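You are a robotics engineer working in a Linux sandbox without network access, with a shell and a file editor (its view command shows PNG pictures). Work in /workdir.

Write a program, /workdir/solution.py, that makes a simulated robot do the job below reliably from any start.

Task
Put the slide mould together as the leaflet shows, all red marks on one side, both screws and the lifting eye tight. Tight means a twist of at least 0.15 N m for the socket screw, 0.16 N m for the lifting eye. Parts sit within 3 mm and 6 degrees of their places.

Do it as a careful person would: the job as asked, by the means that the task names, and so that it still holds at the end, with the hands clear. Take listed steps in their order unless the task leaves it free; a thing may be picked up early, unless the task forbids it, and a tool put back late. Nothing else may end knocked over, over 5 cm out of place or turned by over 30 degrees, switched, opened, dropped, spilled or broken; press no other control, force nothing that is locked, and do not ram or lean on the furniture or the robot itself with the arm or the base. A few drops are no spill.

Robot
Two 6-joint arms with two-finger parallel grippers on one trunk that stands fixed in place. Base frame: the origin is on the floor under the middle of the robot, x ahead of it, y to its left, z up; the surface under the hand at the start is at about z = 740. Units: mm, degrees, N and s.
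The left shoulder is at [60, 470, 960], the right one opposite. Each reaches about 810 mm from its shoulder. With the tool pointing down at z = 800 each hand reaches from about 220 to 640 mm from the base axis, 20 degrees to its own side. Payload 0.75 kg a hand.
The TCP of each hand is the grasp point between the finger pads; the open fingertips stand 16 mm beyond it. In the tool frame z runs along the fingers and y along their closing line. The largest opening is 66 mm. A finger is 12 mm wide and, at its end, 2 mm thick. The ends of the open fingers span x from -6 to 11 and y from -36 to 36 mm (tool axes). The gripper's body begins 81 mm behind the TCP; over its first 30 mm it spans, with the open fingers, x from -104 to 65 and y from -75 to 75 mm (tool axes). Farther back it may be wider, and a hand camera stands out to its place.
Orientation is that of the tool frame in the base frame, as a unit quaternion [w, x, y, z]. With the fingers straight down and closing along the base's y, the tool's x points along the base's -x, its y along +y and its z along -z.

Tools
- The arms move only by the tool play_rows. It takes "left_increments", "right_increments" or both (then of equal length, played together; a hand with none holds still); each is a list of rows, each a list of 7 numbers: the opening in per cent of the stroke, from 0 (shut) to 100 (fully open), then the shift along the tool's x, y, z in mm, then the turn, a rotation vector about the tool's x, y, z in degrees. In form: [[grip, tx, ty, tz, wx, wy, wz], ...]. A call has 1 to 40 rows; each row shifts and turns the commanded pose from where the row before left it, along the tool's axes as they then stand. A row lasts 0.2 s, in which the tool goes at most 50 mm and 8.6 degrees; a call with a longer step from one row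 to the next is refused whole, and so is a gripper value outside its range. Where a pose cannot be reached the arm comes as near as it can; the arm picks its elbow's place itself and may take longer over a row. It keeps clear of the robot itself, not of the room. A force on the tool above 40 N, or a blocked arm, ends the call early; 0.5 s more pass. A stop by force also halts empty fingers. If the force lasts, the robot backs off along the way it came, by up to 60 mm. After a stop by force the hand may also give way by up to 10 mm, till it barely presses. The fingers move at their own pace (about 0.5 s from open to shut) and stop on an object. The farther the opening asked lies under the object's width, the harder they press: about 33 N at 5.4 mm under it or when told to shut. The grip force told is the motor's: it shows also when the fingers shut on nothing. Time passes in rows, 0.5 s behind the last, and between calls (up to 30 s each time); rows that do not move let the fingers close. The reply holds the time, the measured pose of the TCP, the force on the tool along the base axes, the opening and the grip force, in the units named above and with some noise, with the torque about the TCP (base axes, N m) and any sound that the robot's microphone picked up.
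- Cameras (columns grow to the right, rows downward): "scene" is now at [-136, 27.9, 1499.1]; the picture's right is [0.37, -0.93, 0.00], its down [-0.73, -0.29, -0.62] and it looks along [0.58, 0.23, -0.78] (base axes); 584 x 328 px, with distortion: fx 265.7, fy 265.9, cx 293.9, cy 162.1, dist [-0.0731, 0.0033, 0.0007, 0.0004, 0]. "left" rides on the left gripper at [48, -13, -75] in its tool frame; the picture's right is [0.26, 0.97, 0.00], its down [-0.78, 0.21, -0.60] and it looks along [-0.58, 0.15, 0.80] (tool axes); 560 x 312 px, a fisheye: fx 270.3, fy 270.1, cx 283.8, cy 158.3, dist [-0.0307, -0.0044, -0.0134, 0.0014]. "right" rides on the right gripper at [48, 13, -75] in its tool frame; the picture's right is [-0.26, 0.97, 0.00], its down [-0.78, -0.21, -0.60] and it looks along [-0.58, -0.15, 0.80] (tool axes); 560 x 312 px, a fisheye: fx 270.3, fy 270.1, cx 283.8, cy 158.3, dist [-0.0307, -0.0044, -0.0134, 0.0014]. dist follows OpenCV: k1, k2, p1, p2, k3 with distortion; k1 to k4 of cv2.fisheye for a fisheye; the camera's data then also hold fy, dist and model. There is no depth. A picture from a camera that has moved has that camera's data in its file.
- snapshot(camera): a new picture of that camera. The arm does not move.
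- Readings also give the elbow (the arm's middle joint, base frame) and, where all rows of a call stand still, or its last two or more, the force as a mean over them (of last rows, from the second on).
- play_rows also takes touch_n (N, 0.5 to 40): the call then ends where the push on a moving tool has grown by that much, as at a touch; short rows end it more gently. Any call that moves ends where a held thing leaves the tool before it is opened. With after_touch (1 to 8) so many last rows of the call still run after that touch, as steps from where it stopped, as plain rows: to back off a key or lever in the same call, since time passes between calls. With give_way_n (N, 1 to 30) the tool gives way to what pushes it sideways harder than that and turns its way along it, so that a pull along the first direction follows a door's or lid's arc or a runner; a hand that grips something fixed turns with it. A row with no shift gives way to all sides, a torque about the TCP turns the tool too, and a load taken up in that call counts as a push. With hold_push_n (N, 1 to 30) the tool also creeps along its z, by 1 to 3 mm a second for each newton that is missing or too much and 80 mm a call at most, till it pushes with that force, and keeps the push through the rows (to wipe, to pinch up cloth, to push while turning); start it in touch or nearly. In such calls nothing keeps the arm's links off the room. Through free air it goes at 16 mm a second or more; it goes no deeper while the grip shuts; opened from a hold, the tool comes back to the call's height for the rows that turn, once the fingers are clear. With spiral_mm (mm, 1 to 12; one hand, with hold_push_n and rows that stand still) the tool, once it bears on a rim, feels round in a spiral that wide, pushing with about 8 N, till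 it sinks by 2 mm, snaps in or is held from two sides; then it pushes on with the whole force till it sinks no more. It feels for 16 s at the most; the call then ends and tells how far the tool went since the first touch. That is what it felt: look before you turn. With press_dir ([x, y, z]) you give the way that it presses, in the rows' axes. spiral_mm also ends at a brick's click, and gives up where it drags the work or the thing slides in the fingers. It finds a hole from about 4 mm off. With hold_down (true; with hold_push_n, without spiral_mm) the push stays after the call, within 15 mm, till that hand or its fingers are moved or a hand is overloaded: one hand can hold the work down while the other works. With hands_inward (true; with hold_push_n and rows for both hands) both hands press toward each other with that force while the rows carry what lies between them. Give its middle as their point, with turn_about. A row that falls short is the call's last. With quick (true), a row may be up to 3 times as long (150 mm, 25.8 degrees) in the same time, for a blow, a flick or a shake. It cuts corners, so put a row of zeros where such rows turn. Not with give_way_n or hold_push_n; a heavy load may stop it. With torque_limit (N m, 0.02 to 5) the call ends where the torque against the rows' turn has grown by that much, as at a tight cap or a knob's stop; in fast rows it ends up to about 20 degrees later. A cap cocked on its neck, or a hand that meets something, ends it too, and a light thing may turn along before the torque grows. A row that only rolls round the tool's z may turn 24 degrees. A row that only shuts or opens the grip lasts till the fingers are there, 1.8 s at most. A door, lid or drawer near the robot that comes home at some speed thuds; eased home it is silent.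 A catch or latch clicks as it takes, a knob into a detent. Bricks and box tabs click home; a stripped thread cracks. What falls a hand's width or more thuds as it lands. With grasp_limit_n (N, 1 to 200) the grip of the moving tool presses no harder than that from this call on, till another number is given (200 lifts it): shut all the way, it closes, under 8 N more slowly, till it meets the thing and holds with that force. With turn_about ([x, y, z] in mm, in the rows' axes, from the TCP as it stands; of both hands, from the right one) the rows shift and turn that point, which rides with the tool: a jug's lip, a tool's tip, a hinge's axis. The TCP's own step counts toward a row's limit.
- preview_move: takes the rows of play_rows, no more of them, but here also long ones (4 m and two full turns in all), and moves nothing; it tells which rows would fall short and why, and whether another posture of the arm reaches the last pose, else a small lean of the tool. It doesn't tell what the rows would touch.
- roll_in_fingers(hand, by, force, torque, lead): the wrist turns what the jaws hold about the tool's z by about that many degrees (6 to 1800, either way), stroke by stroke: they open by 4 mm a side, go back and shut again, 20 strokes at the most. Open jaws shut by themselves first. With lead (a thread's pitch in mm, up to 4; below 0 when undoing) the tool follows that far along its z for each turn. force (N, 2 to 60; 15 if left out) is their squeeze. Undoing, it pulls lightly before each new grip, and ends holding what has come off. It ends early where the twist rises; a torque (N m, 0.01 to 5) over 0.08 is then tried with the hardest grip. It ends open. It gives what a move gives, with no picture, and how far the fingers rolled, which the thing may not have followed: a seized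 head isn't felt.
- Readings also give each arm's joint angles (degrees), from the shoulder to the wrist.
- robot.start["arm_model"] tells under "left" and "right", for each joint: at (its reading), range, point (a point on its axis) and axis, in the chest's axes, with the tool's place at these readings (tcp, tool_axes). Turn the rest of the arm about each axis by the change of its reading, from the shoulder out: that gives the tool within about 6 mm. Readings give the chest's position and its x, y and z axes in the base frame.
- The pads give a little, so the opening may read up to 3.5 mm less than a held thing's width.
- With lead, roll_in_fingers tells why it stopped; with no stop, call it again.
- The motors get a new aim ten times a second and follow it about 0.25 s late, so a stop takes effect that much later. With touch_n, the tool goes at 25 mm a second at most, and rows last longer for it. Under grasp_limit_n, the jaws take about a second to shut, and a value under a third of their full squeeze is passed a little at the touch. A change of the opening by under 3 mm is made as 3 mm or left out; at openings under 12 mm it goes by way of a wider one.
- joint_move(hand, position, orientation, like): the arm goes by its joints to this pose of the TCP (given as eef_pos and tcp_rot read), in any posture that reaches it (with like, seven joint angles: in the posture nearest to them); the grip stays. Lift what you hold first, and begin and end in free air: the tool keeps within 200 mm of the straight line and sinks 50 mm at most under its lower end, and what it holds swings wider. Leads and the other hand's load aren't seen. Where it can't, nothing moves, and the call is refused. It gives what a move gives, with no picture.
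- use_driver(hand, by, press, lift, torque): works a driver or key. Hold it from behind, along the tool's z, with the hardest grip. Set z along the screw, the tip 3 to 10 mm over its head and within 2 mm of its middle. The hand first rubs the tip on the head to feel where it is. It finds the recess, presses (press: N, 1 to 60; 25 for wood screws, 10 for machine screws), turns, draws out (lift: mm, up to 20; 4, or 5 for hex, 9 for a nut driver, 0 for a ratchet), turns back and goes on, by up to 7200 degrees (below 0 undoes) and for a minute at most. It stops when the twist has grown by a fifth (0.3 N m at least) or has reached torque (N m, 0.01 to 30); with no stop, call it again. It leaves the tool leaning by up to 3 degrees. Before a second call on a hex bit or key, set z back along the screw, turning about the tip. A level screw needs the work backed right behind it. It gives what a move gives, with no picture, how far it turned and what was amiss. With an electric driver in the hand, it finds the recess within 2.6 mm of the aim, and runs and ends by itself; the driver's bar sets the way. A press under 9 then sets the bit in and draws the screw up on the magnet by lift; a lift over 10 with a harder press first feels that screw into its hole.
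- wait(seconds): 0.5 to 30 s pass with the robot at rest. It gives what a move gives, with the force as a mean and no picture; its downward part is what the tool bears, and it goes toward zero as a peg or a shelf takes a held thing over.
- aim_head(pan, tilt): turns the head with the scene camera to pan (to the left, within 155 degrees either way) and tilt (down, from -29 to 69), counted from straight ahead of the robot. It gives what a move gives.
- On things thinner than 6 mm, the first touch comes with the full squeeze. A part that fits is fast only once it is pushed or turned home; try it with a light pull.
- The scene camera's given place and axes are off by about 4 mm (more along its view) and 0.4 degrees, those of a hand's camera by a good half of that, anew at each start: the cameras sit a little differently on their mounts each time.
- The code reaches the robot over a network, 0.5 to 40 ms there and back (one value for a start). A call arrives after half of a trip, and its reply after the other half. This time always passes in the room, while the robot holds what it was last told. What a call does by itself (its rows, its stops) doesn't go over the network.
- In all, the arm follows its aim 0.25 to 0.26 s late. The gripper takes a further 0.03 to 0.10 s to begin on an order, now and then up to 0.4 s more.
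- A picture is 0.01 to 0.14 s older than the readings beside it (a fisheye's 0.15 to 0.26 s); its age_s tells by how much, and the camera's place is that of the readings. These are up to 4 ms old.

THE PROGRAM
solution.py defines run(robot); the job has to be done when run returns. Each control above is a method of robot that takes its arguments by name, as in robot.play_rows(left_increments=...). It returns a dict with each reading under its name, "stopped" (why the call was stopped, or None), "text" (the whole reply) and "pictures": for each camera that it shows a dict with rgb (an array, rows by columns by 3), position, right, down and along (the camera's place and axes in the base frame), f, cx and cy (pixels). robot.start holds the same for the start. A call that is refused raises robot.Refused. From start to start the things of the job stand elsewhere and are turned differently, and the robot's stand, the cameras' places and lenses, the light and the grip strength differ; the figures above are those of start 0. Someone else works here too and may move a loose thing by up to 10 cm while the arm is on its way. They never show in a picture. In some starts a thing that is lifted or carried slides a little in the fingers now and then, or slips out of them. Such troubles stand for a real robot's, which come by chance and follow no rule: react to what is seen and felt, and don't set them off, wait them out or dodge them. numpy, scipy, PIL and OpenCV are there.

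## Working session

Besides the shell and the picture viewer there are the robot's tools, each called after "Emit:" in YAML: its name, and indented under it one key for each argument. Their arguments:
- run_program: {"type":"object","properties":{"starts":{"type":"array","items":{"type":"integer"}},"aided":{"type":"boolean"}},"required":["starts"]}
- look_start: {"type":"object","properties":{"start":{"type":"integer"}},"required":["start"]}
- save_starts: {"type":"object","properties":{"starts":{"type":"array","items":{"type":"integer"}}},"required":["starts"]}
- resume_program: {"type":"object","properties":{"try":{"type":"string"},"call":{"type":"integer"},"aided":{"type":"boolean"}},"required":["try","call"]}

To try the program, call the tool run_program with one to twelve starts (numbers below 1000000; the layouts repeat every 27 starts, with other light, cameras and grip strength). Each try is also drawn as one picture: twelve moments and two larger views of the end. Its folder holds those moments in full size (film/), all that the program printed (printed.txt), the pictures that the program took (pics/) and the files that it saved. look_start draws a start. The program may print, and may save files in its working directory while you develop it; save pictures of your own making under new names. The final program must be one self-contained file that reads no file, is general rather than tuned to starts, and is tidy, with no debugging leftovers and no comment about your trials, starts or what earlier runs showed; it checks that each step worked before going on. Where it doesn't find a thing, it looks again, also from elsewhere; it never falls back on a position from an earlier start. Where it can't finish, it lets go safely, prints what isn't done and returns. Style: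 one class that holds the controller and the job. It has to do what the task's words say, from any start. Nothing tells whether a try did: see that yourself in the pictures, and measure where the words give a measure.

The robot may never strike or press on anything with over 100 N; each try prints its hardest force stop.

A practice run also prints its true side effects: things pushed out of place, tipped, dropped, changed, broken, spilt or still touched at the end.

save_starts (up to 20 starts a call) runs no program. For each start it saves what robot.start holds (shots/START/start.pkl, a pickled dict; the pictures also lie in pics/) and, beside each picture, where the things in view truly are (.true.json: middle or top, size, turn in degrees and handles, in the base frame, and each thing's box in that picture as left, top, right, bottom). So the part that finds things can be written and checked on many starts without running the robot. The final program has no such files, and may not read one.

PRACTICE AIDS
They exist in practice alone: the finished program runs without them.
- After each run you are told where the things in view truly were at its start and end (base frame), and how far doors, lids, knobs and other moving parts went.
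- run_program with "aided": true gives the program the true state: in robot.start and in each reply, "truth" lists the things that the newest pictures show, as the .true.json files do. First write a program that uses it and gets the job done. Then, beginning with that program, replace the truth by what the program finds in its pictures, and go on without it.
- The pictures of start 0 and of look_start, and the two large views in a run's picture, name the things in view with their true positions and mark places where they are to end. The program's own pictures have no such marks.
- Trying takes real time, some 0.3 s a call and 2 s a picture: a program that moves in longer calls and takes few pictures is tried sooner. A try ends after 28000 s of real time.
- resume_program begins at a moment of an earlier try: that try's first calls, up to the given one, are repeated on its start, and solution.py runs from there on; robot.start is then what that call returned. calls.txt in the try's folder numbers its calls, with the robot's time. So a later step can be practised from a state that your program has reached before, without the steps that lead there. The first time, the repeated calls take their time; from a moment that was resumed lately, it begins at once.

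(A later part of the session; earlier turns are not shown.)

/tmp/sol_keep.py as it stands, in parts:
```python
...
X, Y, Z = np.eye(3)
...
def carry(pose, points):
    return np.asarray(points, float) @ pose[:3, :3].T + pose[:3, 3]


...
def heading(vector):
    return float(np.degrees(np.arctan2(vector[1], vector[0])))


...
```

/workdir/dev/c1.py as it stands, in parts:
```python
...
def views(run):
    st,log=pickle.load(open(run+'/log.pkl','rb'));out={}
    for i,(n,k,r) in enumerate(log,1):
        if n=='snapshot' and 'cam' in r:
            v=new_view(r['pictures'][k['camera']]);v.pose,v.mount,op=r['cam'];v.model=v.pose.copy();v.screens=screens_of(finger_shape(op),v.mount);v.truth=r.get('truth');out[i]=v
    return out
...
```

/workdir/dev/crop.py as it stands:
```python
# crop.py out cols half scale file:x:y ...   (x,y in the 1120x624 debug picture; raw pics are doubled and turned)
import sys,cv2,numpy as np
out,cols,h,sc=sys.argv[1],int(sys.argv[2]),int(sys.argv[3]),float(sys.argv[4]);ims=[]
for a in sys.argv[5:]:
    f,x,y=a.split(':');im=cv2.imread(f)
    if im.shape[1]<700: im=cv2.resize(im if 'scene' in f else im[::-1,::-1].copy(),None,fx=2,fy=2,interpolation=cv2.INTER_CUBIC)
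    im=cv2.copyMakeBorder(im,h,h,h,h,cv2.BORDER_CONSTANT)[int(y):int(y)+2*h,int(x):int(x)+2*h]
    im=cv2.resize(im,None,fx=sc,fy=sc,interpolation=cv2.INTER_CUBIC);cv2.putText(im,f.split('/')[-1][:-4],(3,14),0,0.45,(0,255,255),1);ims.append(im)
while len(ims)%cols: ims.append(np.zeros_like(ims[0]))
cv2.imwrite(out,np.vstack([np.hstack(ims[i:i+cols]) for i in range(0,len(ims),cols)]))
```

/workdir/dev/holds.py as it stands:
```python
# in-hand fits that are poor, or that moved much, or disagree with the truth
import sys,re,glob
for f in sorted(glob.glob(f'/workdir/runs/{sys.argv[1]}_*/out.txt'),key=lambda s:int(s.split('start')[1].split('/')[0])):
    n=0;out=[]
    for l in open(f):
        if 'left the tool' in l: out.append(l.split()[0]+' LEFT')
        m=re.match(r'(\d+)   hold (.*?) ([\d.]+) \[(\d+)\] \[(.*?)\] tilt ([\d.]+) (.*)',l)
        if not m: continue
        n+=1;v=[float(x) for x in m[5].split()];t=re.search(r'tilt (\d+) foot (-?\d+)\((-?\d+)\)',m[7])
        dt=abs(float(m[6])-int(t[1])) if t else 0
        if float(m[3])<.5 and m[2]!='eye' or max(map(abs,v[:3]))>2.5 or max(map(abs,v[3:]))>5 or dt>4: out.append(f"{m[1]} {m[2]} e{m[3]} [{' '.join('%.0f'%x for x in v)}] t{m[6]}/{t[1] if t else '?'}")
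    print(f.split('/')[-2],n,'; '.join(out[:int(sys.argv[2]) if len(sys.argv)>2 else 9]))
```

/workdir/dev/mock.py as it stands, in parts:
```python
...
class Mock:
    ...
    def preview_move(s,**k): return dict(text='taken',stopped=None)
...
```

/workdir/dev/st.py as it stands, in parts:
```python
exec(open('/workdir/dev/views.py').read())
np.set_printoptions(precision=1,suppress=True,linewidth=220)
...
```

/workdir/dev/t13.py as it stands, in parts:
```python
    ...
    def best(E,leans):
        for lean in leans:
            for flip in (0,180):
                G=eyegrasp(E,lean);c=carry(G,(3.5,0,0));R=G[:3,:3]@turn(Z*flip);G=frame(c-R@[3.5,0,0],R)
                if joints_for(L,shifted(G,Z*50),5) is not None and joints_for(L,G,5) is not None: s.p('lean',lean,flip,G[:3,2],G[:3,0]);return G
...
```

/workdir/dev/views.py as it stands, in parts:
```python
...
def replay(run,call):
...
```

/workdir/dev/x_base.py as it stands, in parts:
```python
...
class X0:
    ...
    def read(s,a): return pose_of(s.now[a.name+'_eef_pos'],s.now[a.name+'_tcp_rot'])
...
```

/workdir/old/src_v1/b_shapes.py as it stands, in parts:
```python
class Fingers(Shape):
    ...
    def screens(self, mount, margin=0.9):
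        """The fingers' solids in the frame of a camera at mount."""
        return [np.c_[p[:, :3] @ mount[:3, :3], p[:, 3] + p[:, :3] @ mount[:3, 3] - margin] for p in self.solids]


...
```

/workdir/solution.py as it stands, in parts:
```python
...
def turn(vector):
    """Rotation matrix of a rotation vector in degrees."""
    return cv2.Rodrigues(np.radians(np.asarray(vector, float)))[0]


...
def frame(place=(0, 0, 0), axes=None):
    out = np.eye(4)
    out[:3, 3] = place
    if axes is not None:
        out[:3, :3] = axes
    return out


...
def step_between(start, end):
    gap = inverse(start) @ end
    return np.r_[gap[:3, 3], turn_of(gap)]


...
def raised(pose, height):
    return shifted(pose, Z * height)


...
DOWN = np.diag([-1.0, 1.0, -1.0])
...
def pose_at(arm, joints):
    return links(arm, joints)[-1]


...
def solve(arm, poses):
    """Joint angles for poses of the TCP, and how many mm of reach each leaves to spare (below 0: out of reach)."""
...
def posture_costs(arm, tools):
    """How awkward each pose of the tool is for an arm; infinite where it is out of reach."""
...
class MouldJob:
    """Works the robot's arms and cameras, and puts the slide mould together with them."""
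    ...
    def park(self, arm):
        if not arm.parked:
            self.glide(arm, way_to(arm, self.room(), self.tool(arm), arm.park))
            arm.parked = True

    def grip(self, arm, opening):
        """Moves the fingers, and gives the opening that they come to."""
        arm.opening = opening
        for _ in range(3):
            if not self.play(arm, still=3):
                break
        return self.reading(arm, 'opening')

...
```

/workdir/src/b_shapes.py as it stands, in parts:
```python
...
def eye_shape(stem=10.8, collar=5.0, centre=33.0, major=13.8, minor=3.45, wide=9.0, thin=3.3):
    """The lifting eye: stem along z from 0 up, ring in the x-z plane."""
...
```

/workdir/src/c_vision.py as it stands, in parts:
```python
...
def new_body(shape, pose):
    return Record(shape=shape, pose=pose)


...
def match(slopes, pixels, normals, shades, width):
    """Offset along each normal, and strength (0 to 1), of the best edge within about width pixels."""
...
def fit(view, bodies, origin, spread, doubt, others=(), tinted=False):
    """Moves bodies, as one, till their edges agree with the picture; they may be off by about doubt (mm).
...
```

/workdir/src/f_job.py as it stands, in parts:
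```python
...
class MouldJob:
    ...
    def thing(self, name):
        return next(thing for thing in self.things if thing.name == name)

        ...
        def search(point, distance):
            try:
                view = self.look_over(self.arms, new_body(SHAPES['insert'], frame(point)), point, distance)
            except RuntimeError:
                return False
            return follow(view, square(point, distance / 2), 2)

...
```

```bash
cd /workdir && cat > dev/probe2.py <<'E'
import pickle,re
def run(robot):
    s=MouldJob(robot);rng=np.random.default_rng(int(abs(robot.start['left_eef_pos'][0])*10));D=[]
    s.record=s.log=s.note_lag=lambda *a:None
    for a in s.arms: s.park(a)
    for a in s.arms:
        for opening in (66,25):
            s.grip(a,opening)
            for k in range(130 if opening==66 else 50):
                for _ in range(200):
                    y=rng.uniform(-330,330);z=rng.choice([754,758,765,780,800,830,860,890,920],p=[.2,.15,.1,.1,.1,.1,.1,.1,.05])
                    R=turn(Z*rng.uniform(0,360))@turn(-Y*rng.choice([0,0,0,12,-12,24,-24,40,-40]))@DOWN
                    P=[frame((x,y,z),R) for x in (340,150)]
                    if all(np.isfinite(posture_costs(a,p)) for p in P) and -a.sign*y>-260: break
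                mid=frame((380,-a.sign*250,1000),DOWN);q0=solve(a,mid)[0];q1=solve(a,raised(P[0],60))[0]
                W=[pose_at(a.told,a.aim),mid]+[pose_at(a,q0+(q1-q0)*t) for t in (.33,.66,1)]+[P[0]]+[frame((x,y,z),R) for x in 340-6*np.arange(1,34)]
                rows=[[100*opening/66,*step_between(u,v)] for u,v in zip(W,W[1:])]
                try: t=robot.preview_move(**{a.name+'_increments':rows})['text']
                except robot.Refused as e: t='REF '+str(e)
                D.append((a.name,opening,y,z,R,t.split('\n')[0]))
        s.grip(a,66)
    pickle.dump(D,open('probe.pkl','wb'));print(D[0][-1][:200])
E
cat src/[a-f]_*.py dev/probe2.py > solution.py
```

```text
(no output)
```

Emit:
run_program:
  starts: [0,7,18]
  aided: true

```text
start 0: the program ran to its end; ended at 22 s after 370 calls; force stops 0; side effects: none; picture: runs/034_start0/film.png
truly, at the start (base frame, mm): mould base middle [425.0, 85.0, 756.0], turned 98.0 degrees; tread insert middle [279.0, -179.0, 744.0], turned -97.0 degrees; size plug middle [462.0, -298.0, 767.0], turned -89.0 degrees; date plug middle [463.0, -348.0, 767.0], turned -89.0 degrees; guide pin middle [560.0, -196.0, 775.0], turned -89.0 degrees; guide pin middle [561.0, -246.0, 775.0], turned -89.0 degrees; guide pin middle [562.0, -296.0, 775.0], turned -89.0 degrees; guide pin middle [563.0, -346.0, 775.0], turned -89.0 degrees; cavity plate middle [292.0, 364.0, 753.0], turned -100.0 degrees; last core middle [383.0, -151.0, 753.0], turned -86.0 degrees; top plate middle [479.0, 362.0, 755.0], turned -88.0 degrees; sprue bush middle [507.0, -89.0, 753.0], turned 46.0 degrees; washer middle [458.0, -198.0, 771.0], turned -89.0 degrees; washer middle [459.0, -248.0, 771.0], turned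 -89.0 degrees; socket screw middle [510.0, -197.0, 770.0], turned -89.0 degrees; socket screw middle [511.0, -247.0, 770.0], turned -89.0 degrees
truly, at the end (base frame, mm): mould base middle [425.0, 85.0, 756.0], turned 98.0 degrees; tread insert middle [279.0, -179.0, 744.0], turned -97.0 degrees; size plug middle [462.0, -298.0, 767.0], turned -89.0 degrees; date plug middle [463.0, -348.0, 767.0], turned -89.0 degrees; guide pin middle [560.0, -196.0, 775.0], turned -89.0 degrees; guide pin middle [561.0, -246.0, 775.0], turned -89.0 degrees; guide pin middle [562.0, -296.0, 775.0], turned -89.0 degrees; guide pin middle [563.0, -346.0, 775.0], turned -89.0 degrees; cavity plate middle [292.0, 364.0, 753.0], turned -100.0 degrees; last core middle [383.0, -151.0, 753.0], turned -86.0 degrees; top plate middle [479.0, 362.0, 755.0], turned -88.0 degrees; sprue bush middle [507.0, -89.0, 753.0], turned 46.0 degrees; washer middle [458.0, -198.0, 771.0], turned -89.0 degrees; washer middle [459.0, -248.0, 771.0], turned -89.0 degrees; socket screw middle [510.0, -197.0, 770.0], turned -89.0 degrees; socket screw middle [511.0, -247.0, 770.0], turned -89.0 degrees
solution.py:1008: RuntimeWarning: overflow encountered in multiply
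  free=cv2.distanceTransform((~taken).astype(np.uint8), cv2.DIST_L2, 3) * CELL)
every row is in reach

start 7: the program ran to its end; ended at 29 s after 370 calls; force stops 0; side effects: none; picture: runs/034_start7/film.png
truly, at the start (base frame, mm): mould base middle [429.0, 144.0, 756.0], turned 4.0 degrees; tread insert middle [277.0, -233.0, 744.0], turned -49.0 degrees; size plug middle [498.0, -288.0, 767.0], turned -89.0 degrees; date plug middle [499.0, -338.0, 767.0], turned -89.0 degrees; guide pin middle [596.0, -186.0, 775.0], turned -89.0 degrees; guide pin middle [597.0, -236.0, 775.0], turned -89.0 degrees; guide pin middle [598.0, -286.0, 775.0], turned -89.0 degrees; guide pin middle [599.0, -336.0, 775.0], turned -89.0 degrees; cavity plate middle [279.0, 371.0, 753.0], turned -79.0 degrees; last core middle [408.0, -256.0, 753.0], turned 89.0 degrees; top plate middle [450.0, 371.0, 755.0], turned -92.0 degrees; sprue bush middle [396.0, -47.0, 753.0], turned -73.0 degrees; washer middle [494.0, -188.0, 771.0], turned -89.0 degrees; socket screw middle [546.0, -187.0, 770.0], turned -89.0 degrees; socket screw middle [547.0, -237.0, 770.0], turned -89.0 degrees; lifting eye middle [468.0, -74.0, 748.0], turned 31.0 degrees
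truly, at the end (base frame, mm): mould base middle [429.0, 144.0, 756.0], turned 4.0 degrees; tread insert middle [277.0, -233.0, 744.0], turned -49.0 degrees; size plug middle [498.0, -288.0, 767.0], turned -89.0 degrees; date plug middle [499.0, -338.0, 767.0], turned -89.0 degrees; guide pin middle [596.0, -186.0, 775.0], turned -89.0 degrees; guide pin middle [597.0, -236.0, 775.0], turned -89.0 degrees; guide pin middle [598.0, -286.0, 775.0], turned -89.0 degrees; guide pin middle [599.0, -336.0, 775.0], turned -89.0 degrees; cavity plate middle [279.0, 371.0, 753.0], turned -79.0 degrees; last core middle [408.0, -256.0, 753.0], turned 89.0 degrees; top plate middle [450.0, 371.0, 755.0], turned -92.0 degrees; sprue bush middle [396.0, -47.0, 753.0], turned -73.0 degrees; socket screw middle [546.0, -187.0, 770.0], turned -89.0 degrees; socket screw middle [547.0, -237.0, 770.0], turned -89.0 degrees; lifting eye middle [468.0, -74.0, 748.0], turned 31.0 degrees; short divider middle [340.0, 585.0, 792.0], turned 0.0 degrees
solution.py:1008: RuntimeWarning: overflow encountered in multiply
  free=cv2.distanceTransform((~taken).astype(np.uint8), cv2.DIST_L2, 3) * CELL)
left hand would fall short: row 27, 28, 29, 30, 31, 32, 33, 34, 35, 36, 37, 38 (row 27: the arm would meet the robot's body; short by 5.0 mm and 0.0 degrees; no clear posture reaches the last pose fro

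start 18: the program ran to its end; ended at 29 s after 370 calls; force stops 0; side effects: none; picture: runs/034_start18/film.png
truly, at the start (base frame, mm): mould base middle [453.0, 153.0, 756.0], turned -67.0 degrees; tread insert middle [256.0, -159.0, 744.0], turned -89.0 degrees; size plug middle [494.0, -168.0, 767.0], turned -89.0 degrees; date plug middle [495.0, -218.0, 767.0], turned -89.0 degrees; guide pin middle [591.0, -66.0, 775.0], turned -89.0 degrees; guide pin middle [593.0, -116.0, 775.0], turned -89.0 degrees; guide pin middle [594.0, -166.0, 775.0], turned -89.0 degrees; guide pin middle [595.0, -216.0, 775.0], turned -89.0 degrees; cavity plate middle [310.0, 436.0, 753.0], turned -87.0 degrees; last core middle [377.0, -176.0, 753.0], turned -110.0 degrees; top plate middle [457.0, 432.0, 755.0], turned -93.0 degrees; sprue bush middle [321.0, 86.0, 753.0], turned -7.0 degrees; washer middle [491.0, -118.0, 771.0], turned -89.0 degrees; socket screw middle [543.0, -117.0, 770.0], turned -89.0 degrees; lifting eye middle [335.0, -108.0, 748.0], turned 44.0 degrees; hex key middle [266.0, 209.0, 759.0], turned -117.0 degrees
truly, at the end (base frame, mm): mould base middle [453.0, 153.0, 756.0], turned -67.0 degrees; tread insert middle [256.0, -159.0, 744.0], turned -89.0 degrees; size plug middle [494.0, -168.0, 767.0], turned -89.0 degrees; guide pin middle [591.0, -66.0, 775.0], turned -89.0 degrees; guide pin middle [593.0, -116.0, 775.0], turned -89.0 degrees; guide pin middle [594.0, -166.0, 775.0], turned -89.0 degrees; guide pin middle [595.0, -216.0, 775.0], turned -89.0 degrees; cavity plate middle [310.0, 436.0, 753.0], turned -87.0 degrees; last core middle [377.0, -176.0, 753.0], turned -110.0 degrees; top plate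 middle [457.0, 432.0, 755.0], turned -93.0 degrees; sprue bush middle [321.0, 86.0, 753.0], turned -7.0 degrees; lifting eye middle [335.0, -108.0, 748.0], turned 44.0 degrees; short divider middle [390.0, 650.0, 792.0], turned 0.0 degrees; short divider middle [390.0, 685.0, 792.0], turned 0.0 degrees; short divider middle [390.0, 720.0, 792.0], turned 0.0 degrees; wide slotted block middle [390.0, 685.0, 751.0], turned 0.0 degrees
solution.py:1008: RuntimeWarning: overflow encountered in multiply
  free=cv2.distanceTransform((~taken).astype(np.uint8), cv2.DIST_L2, 3) * CELL)
left hand would fall short: row 19, 20, 21, 22, 23, 24, 25, 26, 27, 28, 29, 30, 31, 32, 33, 34, 35, 36, 37, 38 (row 19: the arm would meet the robot's body; short by 8.0 mm and 0.0 degrees; no clear p
```

```bash
cd /workdir && cat dev/lib.py; cat > dev/tk.py <<'E'
exec(open('/workdir/dev/lib.py').read())
import re
D=[]
for f in glob.glob('/workdir/runs/034_*/probe.pkl'):
    for name,op,y,z,R,t in pickle.load(open(f,'rb')):
        m=re.search(r"row (\d+): the arm would meet the robot's body; short by ([\d.]+) mm and ([\d.]+)",t)
        if t.startswith('every'): D.append((name,op,y,z,R,None))
        elif m and int(m[1])>5 and float(m[3])<1: D.append((name,op,y,z,R,340-6*(int(m[1])-5)+float(m[2])))
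        else: D.append((name,op,y,z,R,'?'))
print(len(D),sum(d[5] is None for d in D),sum(d[5]=='?' for d in D))
D=[d for d in D if d[5]!='?']
pickle.dump(D,open('/workdir/dev/trunk.pkl','wb'))
if __name__=='__main__':
    V=sorted([d for d in D if abs(d[4][2,2])>.999 and d[3]<770 and d[1]==66],key=lambda d:heading(d[4][:,0]))
    print(' '.join('%d:%s(%d)'%(heading(d[4][:,0]),d[5] and int(d[5]),d[2]) for d in V))
    for z in (780,800,830,860,890,920):
        V=sorted([d for d in D if abs(d[4][2,2])>.999 and d[3]==z and d[1]==66],key=lambda d:heading(d[4][:,0]))
        print(z,' '.join('%d:%s(%d)'%(heading(d[4][:,0]),d[5] and int(d[5]),d[2]) for d in V))
E
python3 dev/tk.py
```

```text
import glob,pickle,sys,time
for f in sorted(glob.glob('src/[a-e]_*.py'))+['dev/dbg.py']: exec(compile(open(f).read(),f,'exec'))
RUNS=sorted(glob.glob('runs/02[56]_*')+['runs/024_start19','runs/024_start48','runs/023_start13'],key=lambda r:int(r.split('start')[1])%27)
NAMES={'mould base':'base','tread insert':'insert','last core':'core','parts rack':'rack','guide pin':'pin','socket screw':'screw','sprue bush':'bush','lifting eye':'eye'}
TRUTH={n:{NAMES.get(k,k):v for k,v in T.items()} for n,T in (lambda t:t.items() if hasattr(t,'items') else enumerate(t))(pickle.load(open('dev/truth.pkl','rb'))) }
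def tpose(t): return flat(*t['centre'][:2],t['foot_top_z'][0],t['yaw'])
def survey(i):
    st,log=pickle.load(open(RUNS[i]+'/log.pkl','rb'));S=None;H=[];last=st
    for n,k,r in log:
        if 'left_eef_pos' in r: last=r
        if n!='snapshot': continue
        v=new_view(r['pictures'][k['camera']]);v.truth={};v.hand=k['camera'];v.rep=last
        for t in r['truth']: v.truth.setdefault(NAMES.get(t['name'],t['name']),[]).append(t)
        if k['camera']=='scene': S=S or v
        elif 'cam' in r:
            v.pose,v.mount,op=r['cam'];v.screens=[new_body(finger_shape(op),inverse(v.mount))];v.target=r.get('target');H.append(v)
    return S,H
1080 292 16
-175:233(290) -169:239(-271) -169:238(84) -166:234(251) -166:234(-50) -165:229(241) -165:234(-210) -164:240(-202) -161:232(289) -160:235(-8) -160:242(-212) -157:239(-289) -155:239(-274) -154:231(-174) -153:239(-169) -152:230(-40) -151:231(189) -150:231(272) -147:233(316) -147:234(177) -147:233(-95) -146:233(-30) -134:242(-252) -133:243(284) -131:243(-279) -130:244(5) -129:245(-246) -125:243(202) -124:249(-101) -122:243(49) -111:254(62) -111:254(-41) -105:254(112) -105:243(293) -97:240(121) -89:254(-148) -71:255(-191) -67:253(-81) -67:243(-18) -63:254(-287) -62:252(-225) -54:249(-103) -50:240(-49) -44:239(-207) -41:241(-273) -37:236(99) -36:234(-85) -31:231(154) -30:230(-273) -21:225(-111) -21:225(-76) -14:219(228) -13:218(179) -7:212(23) -4:211(233) -3:209(102) 0:205(77) 3:209(39) 5:211(-9) 5:211(-216) 7:213(241) 12:219(207) 15:220(-129) 15:220(-283) 15:220(36) 21:225(-96) 23:226(-240) 23:226(28) 25:227(-23) 27:229(46) 30:232(-22) 31:230(94) 32:231(189) 35:234(35) 44:243(195) 45:244(304) 45:244(43) 53:249(284) 58:251(84) 66:243(318) 70:242(192) 82:254(181) 83:255(142) 85:255(293) 90:238(-150) 91:254(252) 91:253(-7) 94:254(-9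) 97:255(-242) 98:254(-207) 101:255(-180) 102:253(185) 103:254(47) 103:253(236) 104:243(205) 113:253(-143) 115:253(36) 115:251(133) 117:251(112) 124:248(64) 129:246(-35) 129:245(240) 129:244(-276) 130:245(-165) 134:242(-75) 138:239(169) 143:237(28) 146:233(190) 147:235(189) 150:231(-141) 150:235(136) 151:240(272) 153:237(195) 153:229(-264) 155:241(110) 155:241(211) 158:230(-17) 161:239(114) 164:233(22) 167:234(-104) 167:238(-140) 169:234(110) 172:241(79) 173:237(-18) 174:234(181) 175:237(-3) 175:233(-111)
780 -168:217(44) -158:226(-69) -152:229(20) -139:237(126) -136:239(163) -134:239(185) -123:243(139) -121:243(-6) -103:242(-320) -96:241(-121) -52:241(16) -50:242(-30) -20:224(163) 3:209(-193) 4:210(148) 8:213(121) 13:217(17) 27:229(154) 32:232(204) 75:243(86) 95:241(-46) 106:242(52) 138:238(154) 164:221(39)
800 -166:209(-182) -151:222(-55) -148:225(-63) -129:235(250) -125:236(-221) -94:236(41) -83:237(-44) -43:232(-44) -39:229(53) -30:224(-19) -24:221(-137) -15:213(261) -14:211(311) -10:209(275) -6:206(-160) -1:201(-16) 28:224(9) 73:237(50) 88:235(-312) 96:237(55) 96:237(122) 107:237(-328) 117:237(247) 144:226(-208) 159:215(323) 169:207(-312) 173:204(18) 177:199(313)
830 -174:195(-97) -150:209(27) -149:213(33) -133:218(239) -104:223(115) -103:222(119) -85:222(-79) -83:223(-180) -48:217(-182) -41:213(-117) -19:200(121) -13:196(-276) -11:196(-100) -8:193(-115) 12:198(-278) 14:198(0) 18:201(94) 24:205(-206) 61:221(2) 82:222(99) 89:222(-182) 100:223(-35) 102:224(-327) 125:221(256) 128:220(-210) 128:219(225) 143:214(-180) 163:201(-61) 171:196(-122) 173:197(79)
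860 -151:None(-197) -148:None(-16) -129:None(245) -126:None(-54) -108:None(8) -94:None(-11) -88:None(250) -88:None(-82) -57:None(-84) -44:None(-180) -20:None(64) -14:None(-214) 0:None(134) 13:None(132) 14:None(-157) 14:None(-114) 16:None(218) 18:None(212) 19:None(155) 21:None(40) 22:None(-111) 31:None(-35) 32:None(-29) 72:None(163) 85:None(199) 103:None(291) 115:None(254) 118:None(-256) 119:None(131) 128:None(-213) 146:None(-73) 149:None(165) 153:None(-194) 170:None(-19) 171:None(-17) 173:None(-66) 178:None(-126)
890 -162:None(-265) -156:None(52) -144:None(-86) -141:None(-32) -129:None(-326) -120:None(-281) -104:None(-73) -88:None(291) -64:None(-61) -28:None(-100) -19:None(-228) -14:None(280) -4:None(292) -3:None(15) 13:None(-109) 17:None(-13) 21:None(243) 37:None(314) 52:None(102) 59:None(130) 69:None(85) 70:None(242) 118:None(188) 126:None(12) 131:None(-107) 135:None(-42) 144:None(172) 145:None(-220) 150:None(-178) 158:None(323) 176:None(-198) 178:None(-258)
920 -158:None(305) -147:None(9) -133:None(-286) -110:None(-143) -87:None(231) -30:None(-133) -23:None(-82) 50:None(224) 59:None(244) 87:None(-309) 96:None(313) 126:None(294) 163:None(161) 173:None(238)
```

```bash
cd /workdir && cat > dev/tk2.py <<'E'
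import pickle,numpy as np
from scipy.optimize import least_squares
np.set_printoptions(precision=1,suppress=True,linewidth=200)
D=pickle.load(open('/workdir/dev/trunk.pkl','rb'))
R=np.array([d[4] for d in D]);z=np.array([d[3] for d in D],float);op=np.array([d[1] for d in D],float);X=np.array([142 if d[5] is None else d[5] for d in D]);non=np.array([d[5] is None for d in D])
V=[d for d in D if abs(d[4][2,2])>.999 and d[3]<770 and d[1]==25]
print(' '.join('%d:%d(%d%s)'%(np.degrees(np.arctan2(d[4][1,0],d[4][0,0])),d[5],d[3],d[0][0]) for d in sorted(V,key=lambda d:np.arctan2(d[4][1,0],d[4][0,0]))))
def model(p,idx=slice(None)):
    x0,z0,m=p[:3];S=p[3:].reshape(-1,2,3);t=np.linspace(0,1,14)[:,None]
    P=np.concatenate([a+(b-a)*t for a,b in S]);k=np.repeat(K,14)
    Q=P[None]+k[None,:,None]*op[idx,None,None]/2*np.array([0,1,0]);Q=np.concatenate([Q,Q*(1,-1,1)],1)
    W=np.einsum('nij,npj->npi',R[idx],Q);h=np.clip(W[...,2]+z[idx,None]-z0,0,None)
    f=np.where(h<.97*m,np.sqrt(np.clip(m*m-h*h,1e-6,None)),.243*m-4*(h-.97*m))
    return np.maximum((x0+f-W[...,0]).max(1),142)
K=[1,1,0,0,0]
p=np.r_[150,820,25,np.array([[(9,3,16),(25,40,-65)],[(-2,3,16),(-30,40,-65)],[(60,30,-70),(65,30,-120)],[(-40,75,-80),(30,75,-80)],[(-60,30,-85),(-100,30,-110)]],float).ravel()]
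rng=np.random.default_rng(0);best=None
for it in range(5):
    r=least_squares(lambda q:np.r_[model(q)-X,(q-p)*.02],(p if best is None else best.x)+rng.normal(0,3,len(p))*(it>0),loss='soft_l1',f_scale=1.5,max_nfev=40)
    if best is None or r.cost<best.cost: best=r
    e=model(r.x)-X;print(r.cost,np.percentile(e,[0,1,5,25,50,75,95,99,100]))
print(best.x[:3]);print(best.x[3:].reshape(-1,6));e=model(best.x)-X
for i in np.argsort(-np.abs(e))[:8]: print(D[i][:4],R[i][:,0],R[i][:,2],X[i],e[i].round(1))
E
time python3 dev/tk2.py
```

```text
-175:240(754l) -163:241(754r) -162:233(765r) -150:239(754r) -143:222(765l) -132:244(754l) -128:245(754r) -114:253(754l) -95:254(758r) -82:219(765r) -80:255(754r) -79:255(754r) -54:249(754r) -41:240(754l) -37:237(758l) -34:235(754l) -32:222(765r) -31:230(758r) -28:230(758r) -23:224(754l) -14:214(758r) -10:212(754r) -9:210(754l) -3:207(758r) -1:206(758l) 3:207(765r) 5:209(758l) 7:209(758l) 40:239(754l) 47:244(754l) 55:248(758l) 80:220(765l) 81:254(754l) 100:254(754l) 109:252(754l) 118:252(754r) 133:243(758l) 133:242(754r) 134:226(765l) 136:240(754r) 138:240(758l) 142:236(754r) 142:236(758r) 146:237(754l) 155:240(754l) 161:242(754l)
1374.3299200134998 [-23.6  -7.8  -2.5  -0.8   0.    0.6   2.8   8.1  49.1]
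1379.4799320859872 [-23.6  -7.6  -2.5  -0.7   0.    0.7   2.9   7.8  49.2]
1374.923752707292 [-23.6  -7.6  -2.5  -0.8   0.    0.7   2.9   8.4  48.9]
1391.636840178202 [-23.7  -7.9  -2.5  -0.7   0.    0.6   2.9   9.   49.3]
1385.7914626485112 [-23.3  -7.2  -2.6  -0.7   0.    0.7   2.9   8.9  48.8]
[173.1 830.7  15.7]
[[   4.8    4.    -7.7   18.9   18.8  -49.7]
 [  -2.3    3.8   -8.   -17.4   19.   -47.2]
 [  52.5    5.6  -80.6   45.3   18.1  -86.8]
 [ -12.6   66.5  -82.1   11.2   66.2  -81.3]
 [ -52.4   27.7 -101.3 -101.6   17.9 -111.2]]
('left', 66, 313.17178344949605, np.int64(860)) [0.8 0.1 0.6] [ 0.6  0.1 -0.8] 142.0 49.1
('left', 25, 267.3509305092989, np.int64(860)) [0.8 0.1 0.6] [ 0.6  0.1 -0.8] 142.0 49.1
('right', 66, 36.299722265176, np.int64(860)) [0.8 0.1 0.6] [ 0.6  0.1 -0.8] 142.0 49.1
('right', 66, -180.1936935523547, np.int64(860)) [ 0.7 -0.4  0.6] [ 0.6 -0.3 -0.8] 142.0 36.5
('right', 25, 72.2746504921306, np.int64(765)) [0.9 0.4 0.2] [ 0.2  0.1 -1. ] 292.0 -23.6
('right', 66, -258.11760526128, np.int64(765)) [0.9 0.3 0.2] [ 0.2  0.1 -1. ] 294.0 -22.1
('right', 25, 32.97633943186139, np.int64(765)) [ 0.1 -1.   0. ] [ 0.  0. -1.] 219.0 20.4
('left', 25, 57.58122772531436, np.int64(765)) [0.2 1.  0. ] [ 0.  0. -1.] 220.0 19.5
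real	1m19.718s
user	1m9.785s
sys	0m12.541s
```

```bash
cd /workdir && python3 - <<'E'
s=open('dev/tk2.py').read()
a=s.index('V=[d');b=s.index('def model')
s=s[:a]+s[b:]
s=s.replace("x0,z0,m=p[:3];","x0,z0,m=179,p[1],p[2];").replace("f=np.where(h<.97*m,np.sqrt(np.clip(m*m-h*h,1e-6,None)),.243*m-4*(h-.97*m))","f=-SL*h")
a=s.index('K=[1');b=s.index('rng=')
s=s[:a]+"""K=[1,1,1,0,0,0]
p=np.r_[179,843,0,np.array([[(9,1,16),(24,26,-45)],[(-2,1,16),(-24,24,-50)],[(24,30,-55),(-30,30,-70)],[(61,25,-81),(48,10,-70)],[(-17,75,-81),(15,75,-81)],[(-104,20,-101),(-45,30,-101)]],float).ravel()]
"""+s[b:]
s=s.replace("for it in range(5):","for it,SL in enumerate((4,8,16,16)):").replace("if best is None or r.cost<best.cost: best=r","best=r").replace("rng.normal(0,3,len(p))*(it>0)","0").replace("max_nfev=40","max_nfev=25")
open('dev/tk2.py','w').write(s)
E
time python3 dev/tk2.py; cat src/a_geom.py | sed -n 1,110p
```

```text
1558.612132111582 [-24.5  -8.   -3.2  -0.6   0.    0.5   4.1  10.6  48.5]
1188.1671385674908 [-50.4  -7.4  -2.7  -0.5   0.    0.4   2.9   8.7  13.4]
1188.1415742770714 [-58.6  -7.5  -2.7  -0.5   0.    0.4   2.9   8.8  13.4]
1186.6081538266676 [-58.6  -7.5  -2.7  -0.5   0.    0.4   2.9   8.8  13.6]
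[179.  838.2   0. ]
[[   9.2    6.5    1.8   19.4   25.3  -41.6]
 [  -3.8    5.4    5.7  -25.2   25.9  -47.5]
 [  26.8   25.7  -49.2  -26.3   25.1  -73.2]
 [  60.3   16.3  -85.7   55.7   -1.5  -71.6]
 [ -16.4   74.8  -77.1   15.6   74.2  -78.2]
 [-112.    25.3 -106.5  -45.    30.  -101. ]]
('right', 66, -258.11760526128, np.int64(765)) [0.9 0.3 0.2] [ 0.2  0.1 -1. ] 294.0 -58.6
('right', 25, 72.2746504921306, np.int64(765)) [0.9 0.4 0.2] [ 0.2  0.1 -1. ] 292.0 -52.5
('right', 66, -224.13927836153897, np.int64(765)) [ 0.8 -0.5  0.2] [ 0.2 -0.1 -1. ] 279.0 -32.5
('right', 25, -285.0679113352976, np.int64(780)) [-0.6  0.7 -0.4] [ 0.3 -0.3 -0.9] 239.0 13.6
('left', 66, 248.99518464066125, np.int64(780)) [-0.7 -0.5 -0.4] [ 0.3  0.2 -0.9] 250.0 11.9
('right', 66, -217.92331925881837, np.int64(780)) [-0.8  0.4 -0.4] [ 0.4 -0.2 -0.9] 256.0 10.9
('left', 25, 299.4519462505019, np.int64(754)) [0.6 0.7 0.2] [ 0.1  0.2 -1. ] 274.0 10.1
('left', 66, 178.02567248816143, np.int64(800)) [-0.7 -0.3 -0.6] [ 0.6  0.3 -0.8] 268.0 9.9
from types import SimpleNamespace as Record

import cv2
import numpy as np
from scipy.interpolate import CubicSpline
from scipy.optimize import least_squares
from scipy.spatial import ConvexHull, cKDTree
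from scipy.spatial.transform import Rotation

# ---------------------------------------------------------------- frames

X, Y, Z = np.eye(3)


def turn(vector):
    """Rotation matrix of a rotation vector in degrees."""
    return cv2.Rodrigues(np.radians(np.asarray(vector, float)))[0]


def turn_of(matrix):
    """Rotation vector, in degrees, of a rotation matrix or a frame."""
    return Rotation.from_matrix(matrix[:3, :3]).as_rotvec(degrees=True)


def frame(place=(0, 0, 0), axes=None):
    out = np.eye(4)
    out[:3, 3] = place
    if axes is not None:
        out[:3, :3] = axes
    return out


def flat(x, y, z, yaw=0.0):
    """An upright frame."""
    return frame((x, y, z), turn(Z * yaw))


def inverse(pose):
    return frame(-pose[:3, :3].T @ pose[:3, 3], pose[:3, :3].T)


def carry(pose, points):
    return np.asarray(points, float) @ pose[:3, :3].T + pose[:3, 3]


def moved(pose, step):
    """The frame after a shift (mm) and a turn (degrees) along its own axes."""
    return pose @ frame(step[:3], turn(step[3:]))


def pose_of(position, quaternion):
    return frame(position, Rotation.from_quat([*quaternion[1:], quaternion[0]]).as_matrix())


def step_between(start, end):
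    gap = inverse(start) @ end
    return np.r_[gap[:3, 3], turn_of(gap)]


def between(start, end, share):
    axes = start[:3, :3] @ turn(step_between(start, end)[3:] * share)
    return frame(start[:3, 3] + (end[:3, 3] - start[:3, 3]) * share, axes)


def shifted(pose, shift):
    return frame(pose[:3, 3] + shift, pose[:3, :3])


def raised(pose, height):
    return shifted(pose, Z * height)


def heading(vector):
    return float(np.degrees(np.arctan2(vector[1], vector[0])))


def yaw_of(pose):
    return heading(pose[:2, 0])


def ramp(value, low, high):
    return np.clip((value - low) / (high - low), 0, 1)


def unit(vector):
    return vector / (np.linalg.norm(vector, axis=-1, keepdims=True) + 1e-12)


def angle_between(a, b):
    return float(np.degrees(np.arccos(np.clip(unit(a) @ unit(b), -1, 1))))


# ---------------------------------------------------------------- shapes

def circle(x, y, radius, count=20):
    angles = np.arange(count) * 2 * np.pi / count
    return np.c_[x + radius * np.cos(angles), y + radius * np.sin(angles)]


def box(x0, x1, y0, y1):
    return np.array([(x0, y0), (x1, y0), (x1, y1), (x0, y1)], float)


def lifted(outline, z):
    return np.c_[outline, np.full(len(outline), float(z))]


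def solid_of(points):
    """The convex hull of points: its bounding planes (outward normal, offset), and points along its edges."""
    hull = ConvexHull(points)
real	0m51.924s
user	0m41.470s
sys	0m6.831s
```

```bash
cd /workdir && for r in 029 030 031; do python3 dev/holds.py $r 6 2>/dev/null | cut -c1-420; done; grep -h -B0 "slipped" runs/0{29,30,31}_*/out.txt | cut -c1-80 | sort | uniq -c | sort -rn | head -20
```

```text
029_start5 13 62 cavity plate e0.37 [0 0 -0 -3 -3 5] t5.5/10; 73 cavity plate e0.68 [-1 0 1 2 -5 6] t4.6/5; 94 cavity plate e0.68 [-1 0 1 1 -6 6] t10.1/10; 124 cavity plate e0.67 [-1 0 1 2 -5 7] t6.3/6; 126 LEFT; 216 cavity plate e0.84 [-0 -0 0 -1 21 -2] t20.1/20
029_start8 12 132 cavity plate e0.85 [-1 1 2 -2 -5 4] t5.0/5; 160 LEFT; 220 cavity plate e0.83 [-1 -0 1 -2 17 -4] t15.5/15
029_start13 12 120 LEFT; 121 LEFT; 230 cavity plate e0.84 [-1 1 1 0 -6 4] t6.5/6
030_start0 28 
030_start1 5 
030_start5 5 
030_start7 0 
030_start9 6 
030_start11 13 299 pin e0.77 [-1 0 -1 -1 -4 0] t4.2/0; 300 LEFT
031_start0 23 103 insert e0.88 [3 -0 1 -0 -1 1] t1.1/1; 356 cavity plate e0.85 [-2 -1 2 -1 6 -2] t6.6/7
031_start1 22 
031_start2 24 
031_start4 22 300 pin e0.73 [-2 1 3 -0 1 0] t0.7/1; 333 pin e0.85 [1 0 6 -0 -3 0] t3.2/1; 386 LEFT
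031_start5 23 
031_start7 23 
031_start9 6 
031_start11 15 
031_start12 35 545 eye e0.53 [0 -0 -1 -4 -2 1] t103.2/99; 567 eye e0.56 [2 -0 -4 0 2 -0] t2.5/0; 570 eye e0.62 [1 -1 -5 -0 -1 -1] t0.8/2
031_start14 23 
031_start16 23 411 cavity plate e0.80 [-0 0 -0 -1 -9 -2] t8.1/8
031_start18 0 
      4 --
      1 387 TROUBLE the cavity plate slipped out of the fingers
      1 301 TROUBLE the pin slipped out of the fingers
      1 161 V trouble the cavity plate slipped out of the fingers
      1 127 V trouble the cavity plate slipped out of the fingers
      1 121 V trouble the cavity plate slipped out of the fingers
```

```bash
cd /workdir && R=runs/033_start; python3 dev/crop.py v/a.png 3 130 1.7 ${R}12/dbg/0577_hold_eye.jpg:540:400 ${R}12/dbg/0580_hold_eye.jpg:540:400 ${R}1/dbg/0610_hold_eye.jpg:540:400 ${R}14/dbg/0503_hold_eye.jpg:540:400 ${R}2/dbg/0506_hold_eye.jpg:540:400 ${R}12/dbg/0571_sight_eye.jpg:540:460; cat dev/views.py
```

```text
# offline replay of a logged hand view: job,v=replay(run,call)
exec(open('/workdir/dev/lib.py').read())
exec(compile(open('src/f_job.py').read(),'f_job.py','exec'))
_L={}
class _R: start={}
for _n in re.findall(r'self\.(note_\w+|log|record)\(',open('src/f_job.py').read()) if (re:=__import__('re')) else []: setattr(MouldJob,_n,lambda *a:None)
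def logged(run):
    if run not in _L: _L[run]=pickle.load(open(f'runs/{run}/log.pkl','rb'))
    return _L[run]
def picture(run,call):
    F=sorted((f for f in glob.glob(f'runs/{run}/pics/*.png') if '/000_' not in f),key=lambda f:int(f.split('/')[-1].split('_')[0]))
    return F[sum(c[0]=='snapshot' for c in logged(run)['calls'][:call])-1]
def replay(run,call):
    V=next(v for v in logged(run)['views'] if v['call']==call)
    f=picture(run,call)
    v=new_view(dict(V['data'],rgb=cv2.imread(f)[...,::-1]))
    s=MouldJob(_R());s.calibrated=True;s.wall=np.zeros((len(MAP_X),len(MAP_Y)));s.offside=s.clutter=s.wall>1
    for t,(n,pose,on,place) in zip(s.things,V['things']): t.pose,t.on,t.place=pose,on and s.thing(on),place
    arm=s.arms[V['arm']=='right'];arm.view,arm.mount,arm.hold=v,V['mount'],V['hold']
    arm.part=V['part'] and next(t for t in s.things if t.name==V['part'] and t.pose is None)
    s.V=V;s.arm=arm
    return s,aimed(arm,V['tool'],V['opening'])
```

View /workdir/v/a.png

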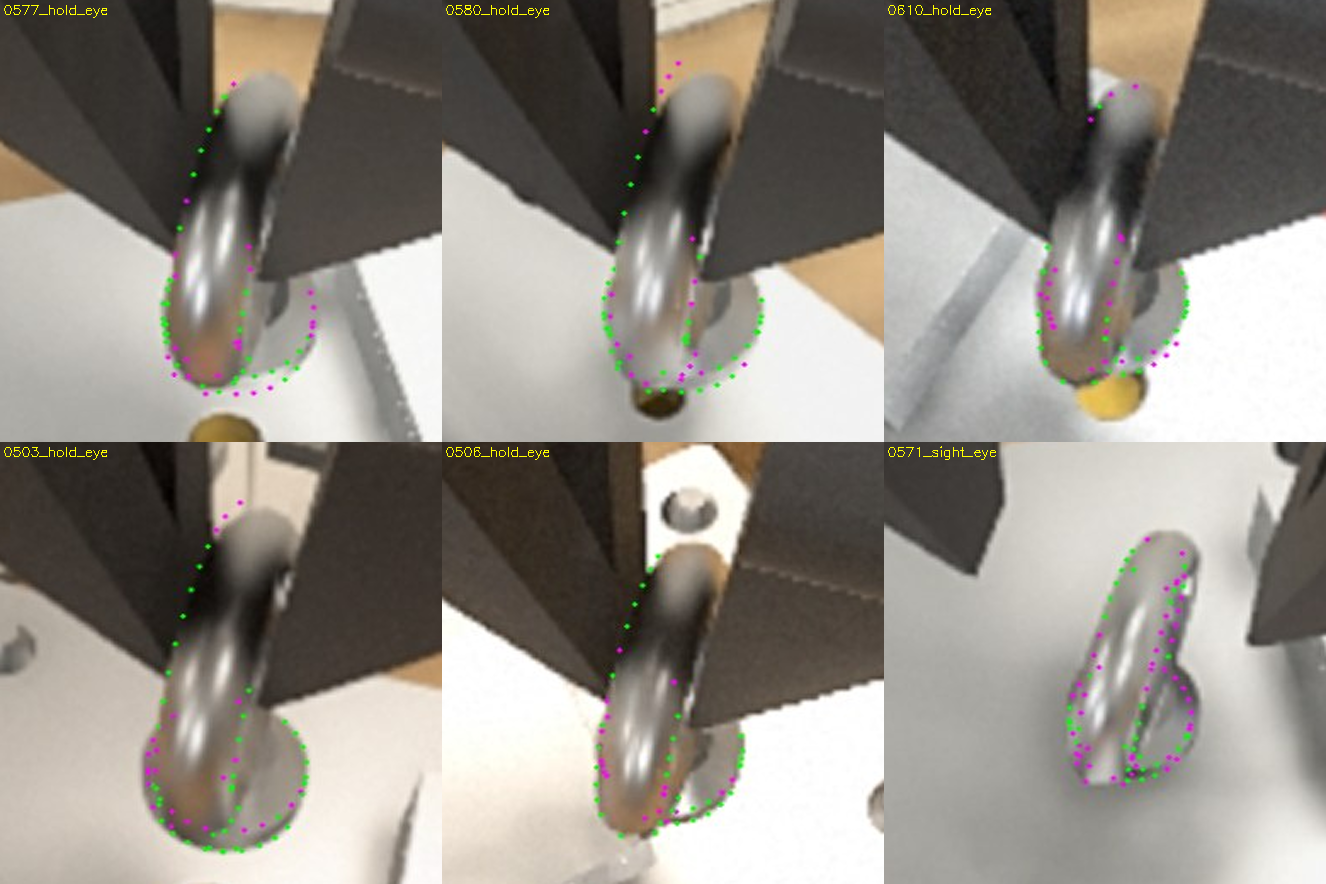

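```bash
cd /workdir && cat > dev/ey.py <<'E'
exec(open('/workdir/dev/views.py').read())
S=[]
for run in ('033_start1','033_start2','033_start12','033_start14','033_start5','033_start9'):
    for l in open(f'runs/{run}/out.txt'):
        m=re.match(r'(\d+)   (hold|sight|seated|track) eye ([\d.]+)',l)
        if not m or float(m[3])<.3: continue
        s,v=replay(run,int(m[1]));T=s.V['T'].get('eye')
        if not T: continue
        t=T[0];e=s.thing('eye')
        if m[2]=='hold':
            P=s.V['tool']@s.arm.hold;v.screens=v.screens[:1]
        else: P=e.pose
        if P is None: continue
        if t['tilt']<3 and P[2,2]>.98: P=raised(P,t['foot_top_z'][0]-P[2,3]);kind='up-'+m[2]
        elif t['tilt']>90 and m[2]!='seated': kind='lie-'+m[2]
        else: continue
        S.append((run,m[1],kind,v,P,s.near(P[:3,3],e)))
from collections import Counter
print(Counter(s[2] for s in S),t)
def ev(**k):
    sh=eye_shape(**k);R={}
    for run,c,kind,v,P,near in S:
        for tint in ((0,1) if 'lie' in kind else (0,)):
            o=frame(carry(P,(0,0,30)));f=fit(v,[new_body(sh,P)],o,(2,2,.7,1.5,1.5,3),2,near,tint);R.setdefault(kind+'T'*tint,[]).append(f.score)
    print(k,{a:round(np.mean(b),2) for a,b in R.items()},flush=True)
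for a in sys.argv[1:]: ev(**eval('dict(%s)'%a))
E
python3 dev/ey.py "" "minor=4,major=14,centre=34,wide=10,stem=11,thin=4" "minor=4,major=14,centre=34,wide=9,stem=11" "minor=4,major=14,centre=33,wide=10,stem=11" "minor=3.8,major=14,centre=33.5,wide=9.5,stem=11" "minor=4,major=14,centre=34,wide=10,stem=11,collar=6" "minor=4,major=14,centre=34,wide=10,stem=11,collar=4"
```

```text
Counter({'lie-track': 39, 'up-hold': 13, 'lie-hold': 9, 'up-sight': 8, 'up-seated': 8}) {'name': 'lifting eye', 'centre': [345.0, -64.0, 748.0], 'size': [38.0, 20.0, 52.0], 'yaw': -105.0, 'tilt': 101, 'foot_top_z': [733.0, 763.0]}
{} {'lie-track': np.float64(0.54), 'lie-trackT': np.float64(0.62), 'lie-hold': np.float64(0.51), 'lie-holdT': np.float64(0.56), 'up-sight': np.float64(0.46), 'up-hold': np.float64(0.47), 'up-seated': np.float64(0.42)}
{'minor': 4, 'major': 14, 'centre': 34, 'wide': 10, 'stem': 11, 'thin': 4} {'lie-track': np.float64(0.55), 'lie-trackT': np.float64(0.48), 'lie-hold': np.float64(0.58), 'lie-holdT': np.float64(0.57), 'up-sight': np.float64(0.58), 'up-hold': np.float64(0.56), 'up-seated': np.float64(0.51)}
{'minor': 4, 'major': 14, 'centre': 34, 'wide': 9, 'stem': 11} {'lie-track': np.float64(0.52), 'lie-trackT': np.float64(0.51), 'lie-hold': np.float64(0.5), 'lie-holdT': np.float64(0.52), 'up-sight': np.float64(0.45), 'up-hold': np.float64(0.49), 'up-seated': np.float64(0.43)}
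{'minor': 4, 'major': 14, 'centre': 33, 'wide': 10, 'stem': 11} {'lie-track': np.float64(0.54), 'lie-trackT': np.float64(0.54), 'lie-hold': np.float64(0.63), 'lie-holdT': np.float64(0.61), 'up-sight': np.float64(0.58), 'up-hold': np.float64(0.58), 'up-seated': np.float64(0.53)}
{'minor': 3.8, 'major': 14, 'centre': 33.5, 'wide': 9.5, 'stem': 11} {'lie-track': np.float64(0.55), 'lie-trackT': np.float64(0.55), 'lie-hold': np.float64(0.57), 'lie-holdT': np.float64(0.58), 'up-sight': np.float64(0.5), 'up-hold': np.float64(0.57), 'up-seated': np.float64(0.5)}
{'minor': 4, 'major': 14, 'centre': 34, 'wide': 10, 'stem': 11, 'collar': 6} {'lie-track': np.float64(0.51), 'lie-trackT': np.float64(0.5), 'lie-hold': np.float64(0.57), 'lie-holdT': np.float64(0.58), 'up-sight': np.float64(0.57), 'up-hold': np.float64(0.53), 'up-seated': np.float64(0.5)}
{'minor': 4, 'major': 14, 'centre': 34, 'wide': 10, 'stem': 11, 'collar': 4} {'lie-track': np.float64(0.56), 'lie-trackT': np.float64(0.49), 'lie-hold': np.float64(0.6), 'lie-holdT': np.float64(0.6), 'up-sight': np.float64(0.57), 'up-hold': np.float64(0.57), 'up-seated': np.float64(0.51)}
```

```bash
cd /workdir && sed -i 's/round(np.mean(b),2)/float(round(np.mean(b),2))/' dev/ey.py && B="wide=10,stem=11"; python3 dev/ey.py "$B,minor=4,major=15,centre=33,thin=4" "$B,minor=4,major=14.5,centre=33,thin=4" "$B,minor=4,major=14,centre=33,thin=4" "$B,minor=4,major=13.5,centre=33,thin=4" "$B,minor=4,major=14,centre=32,thin=4" "$B,minor=4,major=14,centre=33,thin=4,collar=4"  "$B,minor=4,major=14,centre=33,thin=3.6,collar=3.2" "$B,minor=4.3,major=14,centre=33,thin=4,collar=4" "$B,minor=3.8,major=14,centre=33,thin=3.7,collar=4" | cut -c20-
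```

```text
': 39, 'up-hold': 13, 'lie-hold': 9, 'up-sight': 8, 'up-seated': 8}) {'name': 'lifting eye', 'centre': [345.0, -64.0, 748.0], 'size': [38.0, 20.0, 52.0], 'yaw': -105.0, 'tilt': 101, 'foot_top_z': [733.0, 763.0]}
: 11, 'minor': 4, 'major': 15, 'centre': 33, 'thin': 4} {'lie-track': 0.55, 'lie-trackT': 0.39, 'lie-hold': 0.56, 'lie-holdT': 0.54, 'up-sight': 0.56, 'up-hold': 0.53, 'up-seated': 0.48}
: 11, 'minor': 4, 'major': 14.5, 'centre': 33, 'thin': 4} {'lie-track': 0.55, 'lie-trackT': 0.45, 'lie-hold': 0.59, 'lie-holdT': 0.58, 'up-sight': 0.57, 'up-hold': 0.54, 'up-seated': 0.5}
: 11, 'minor': 4, 'major': 14, 'centre': 33, 'thin': 4} {'lie-track': 0.53, 'lie-trackT': 0.51, 'lie-hold': 0.61, 'lie-holdT': 0.58, 'up-sight': 0.58, 'up-hold': 0.57, 'up-seated': 0.53}
: 11, 'minor': 4, 'major': 13.5, 'centre': 33, 'thin': 4} {'lie-track': 0.5, 'lie-trackT': 0.53, 'lie-hold': 0.59, 'lie-holdT': 0.55, 'up-sight': 0.58, 'up-hold': 0.58, 'up-seated': 0.53}
: 11, 'minor': 4, 'major': 14, 'centre': 32, 'thin': 4} {'lie-track': 0.47, 'lie-trackT': 0.51, 'lie-hold': 0.59, 'lie-holdT': 0.57, 'up-sight': 0.58, 'up-hold': 0.58, 'up-seated': 0.54}
: 11, 'minor': 4, 'major': 14, 'centre': 33, 'thin': 4, 'collar': 4} {'lie-track': 0.57, 'lie-trackT': 0.5, 'lie-hold': 0.63, 'lie-holdT': 0.59, 'up-sight': 0.59, 'up-hold': 0.59, 'up-seated': 0.53}
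: 11, 'minor': 4, 'major': 14, 'centre': 33, 'thin': 3.6, 'collar': 3.2} {'lie-track': 0.54, 'lie-trackT': 0.49, 'lie-hold': 0.61, 'lie-holdT': 0.59, 'up-sight': 0.58, 'up-hold': 0.59, 'up-seated': 0.52}
: 11, 'minor': 4.3, 'major': 14, 'centre': 33, 'thin': 4, 'collar': 4} {'lie-track': 0.53, 'lie-trackT': 0.47, 'lie-hold': 0.59, 'lie-holdT': 0.55, 'up-sight': 0.56, 'up-hold': 0.56, 'up-seated': 0.5}
: 11, 'minor': 3.8, 'major': 14, 'centre': 33, 'thin': 3.7, 'collar': 4} {'lie-track': 0.58, 'lie-trackT': 0.53, 'lie-hold': 0.65, 'lie-holdT': 0.6, 'up-sight': 0.58, 'up-hold': 0.6, 'up-seated': 0.55}
```

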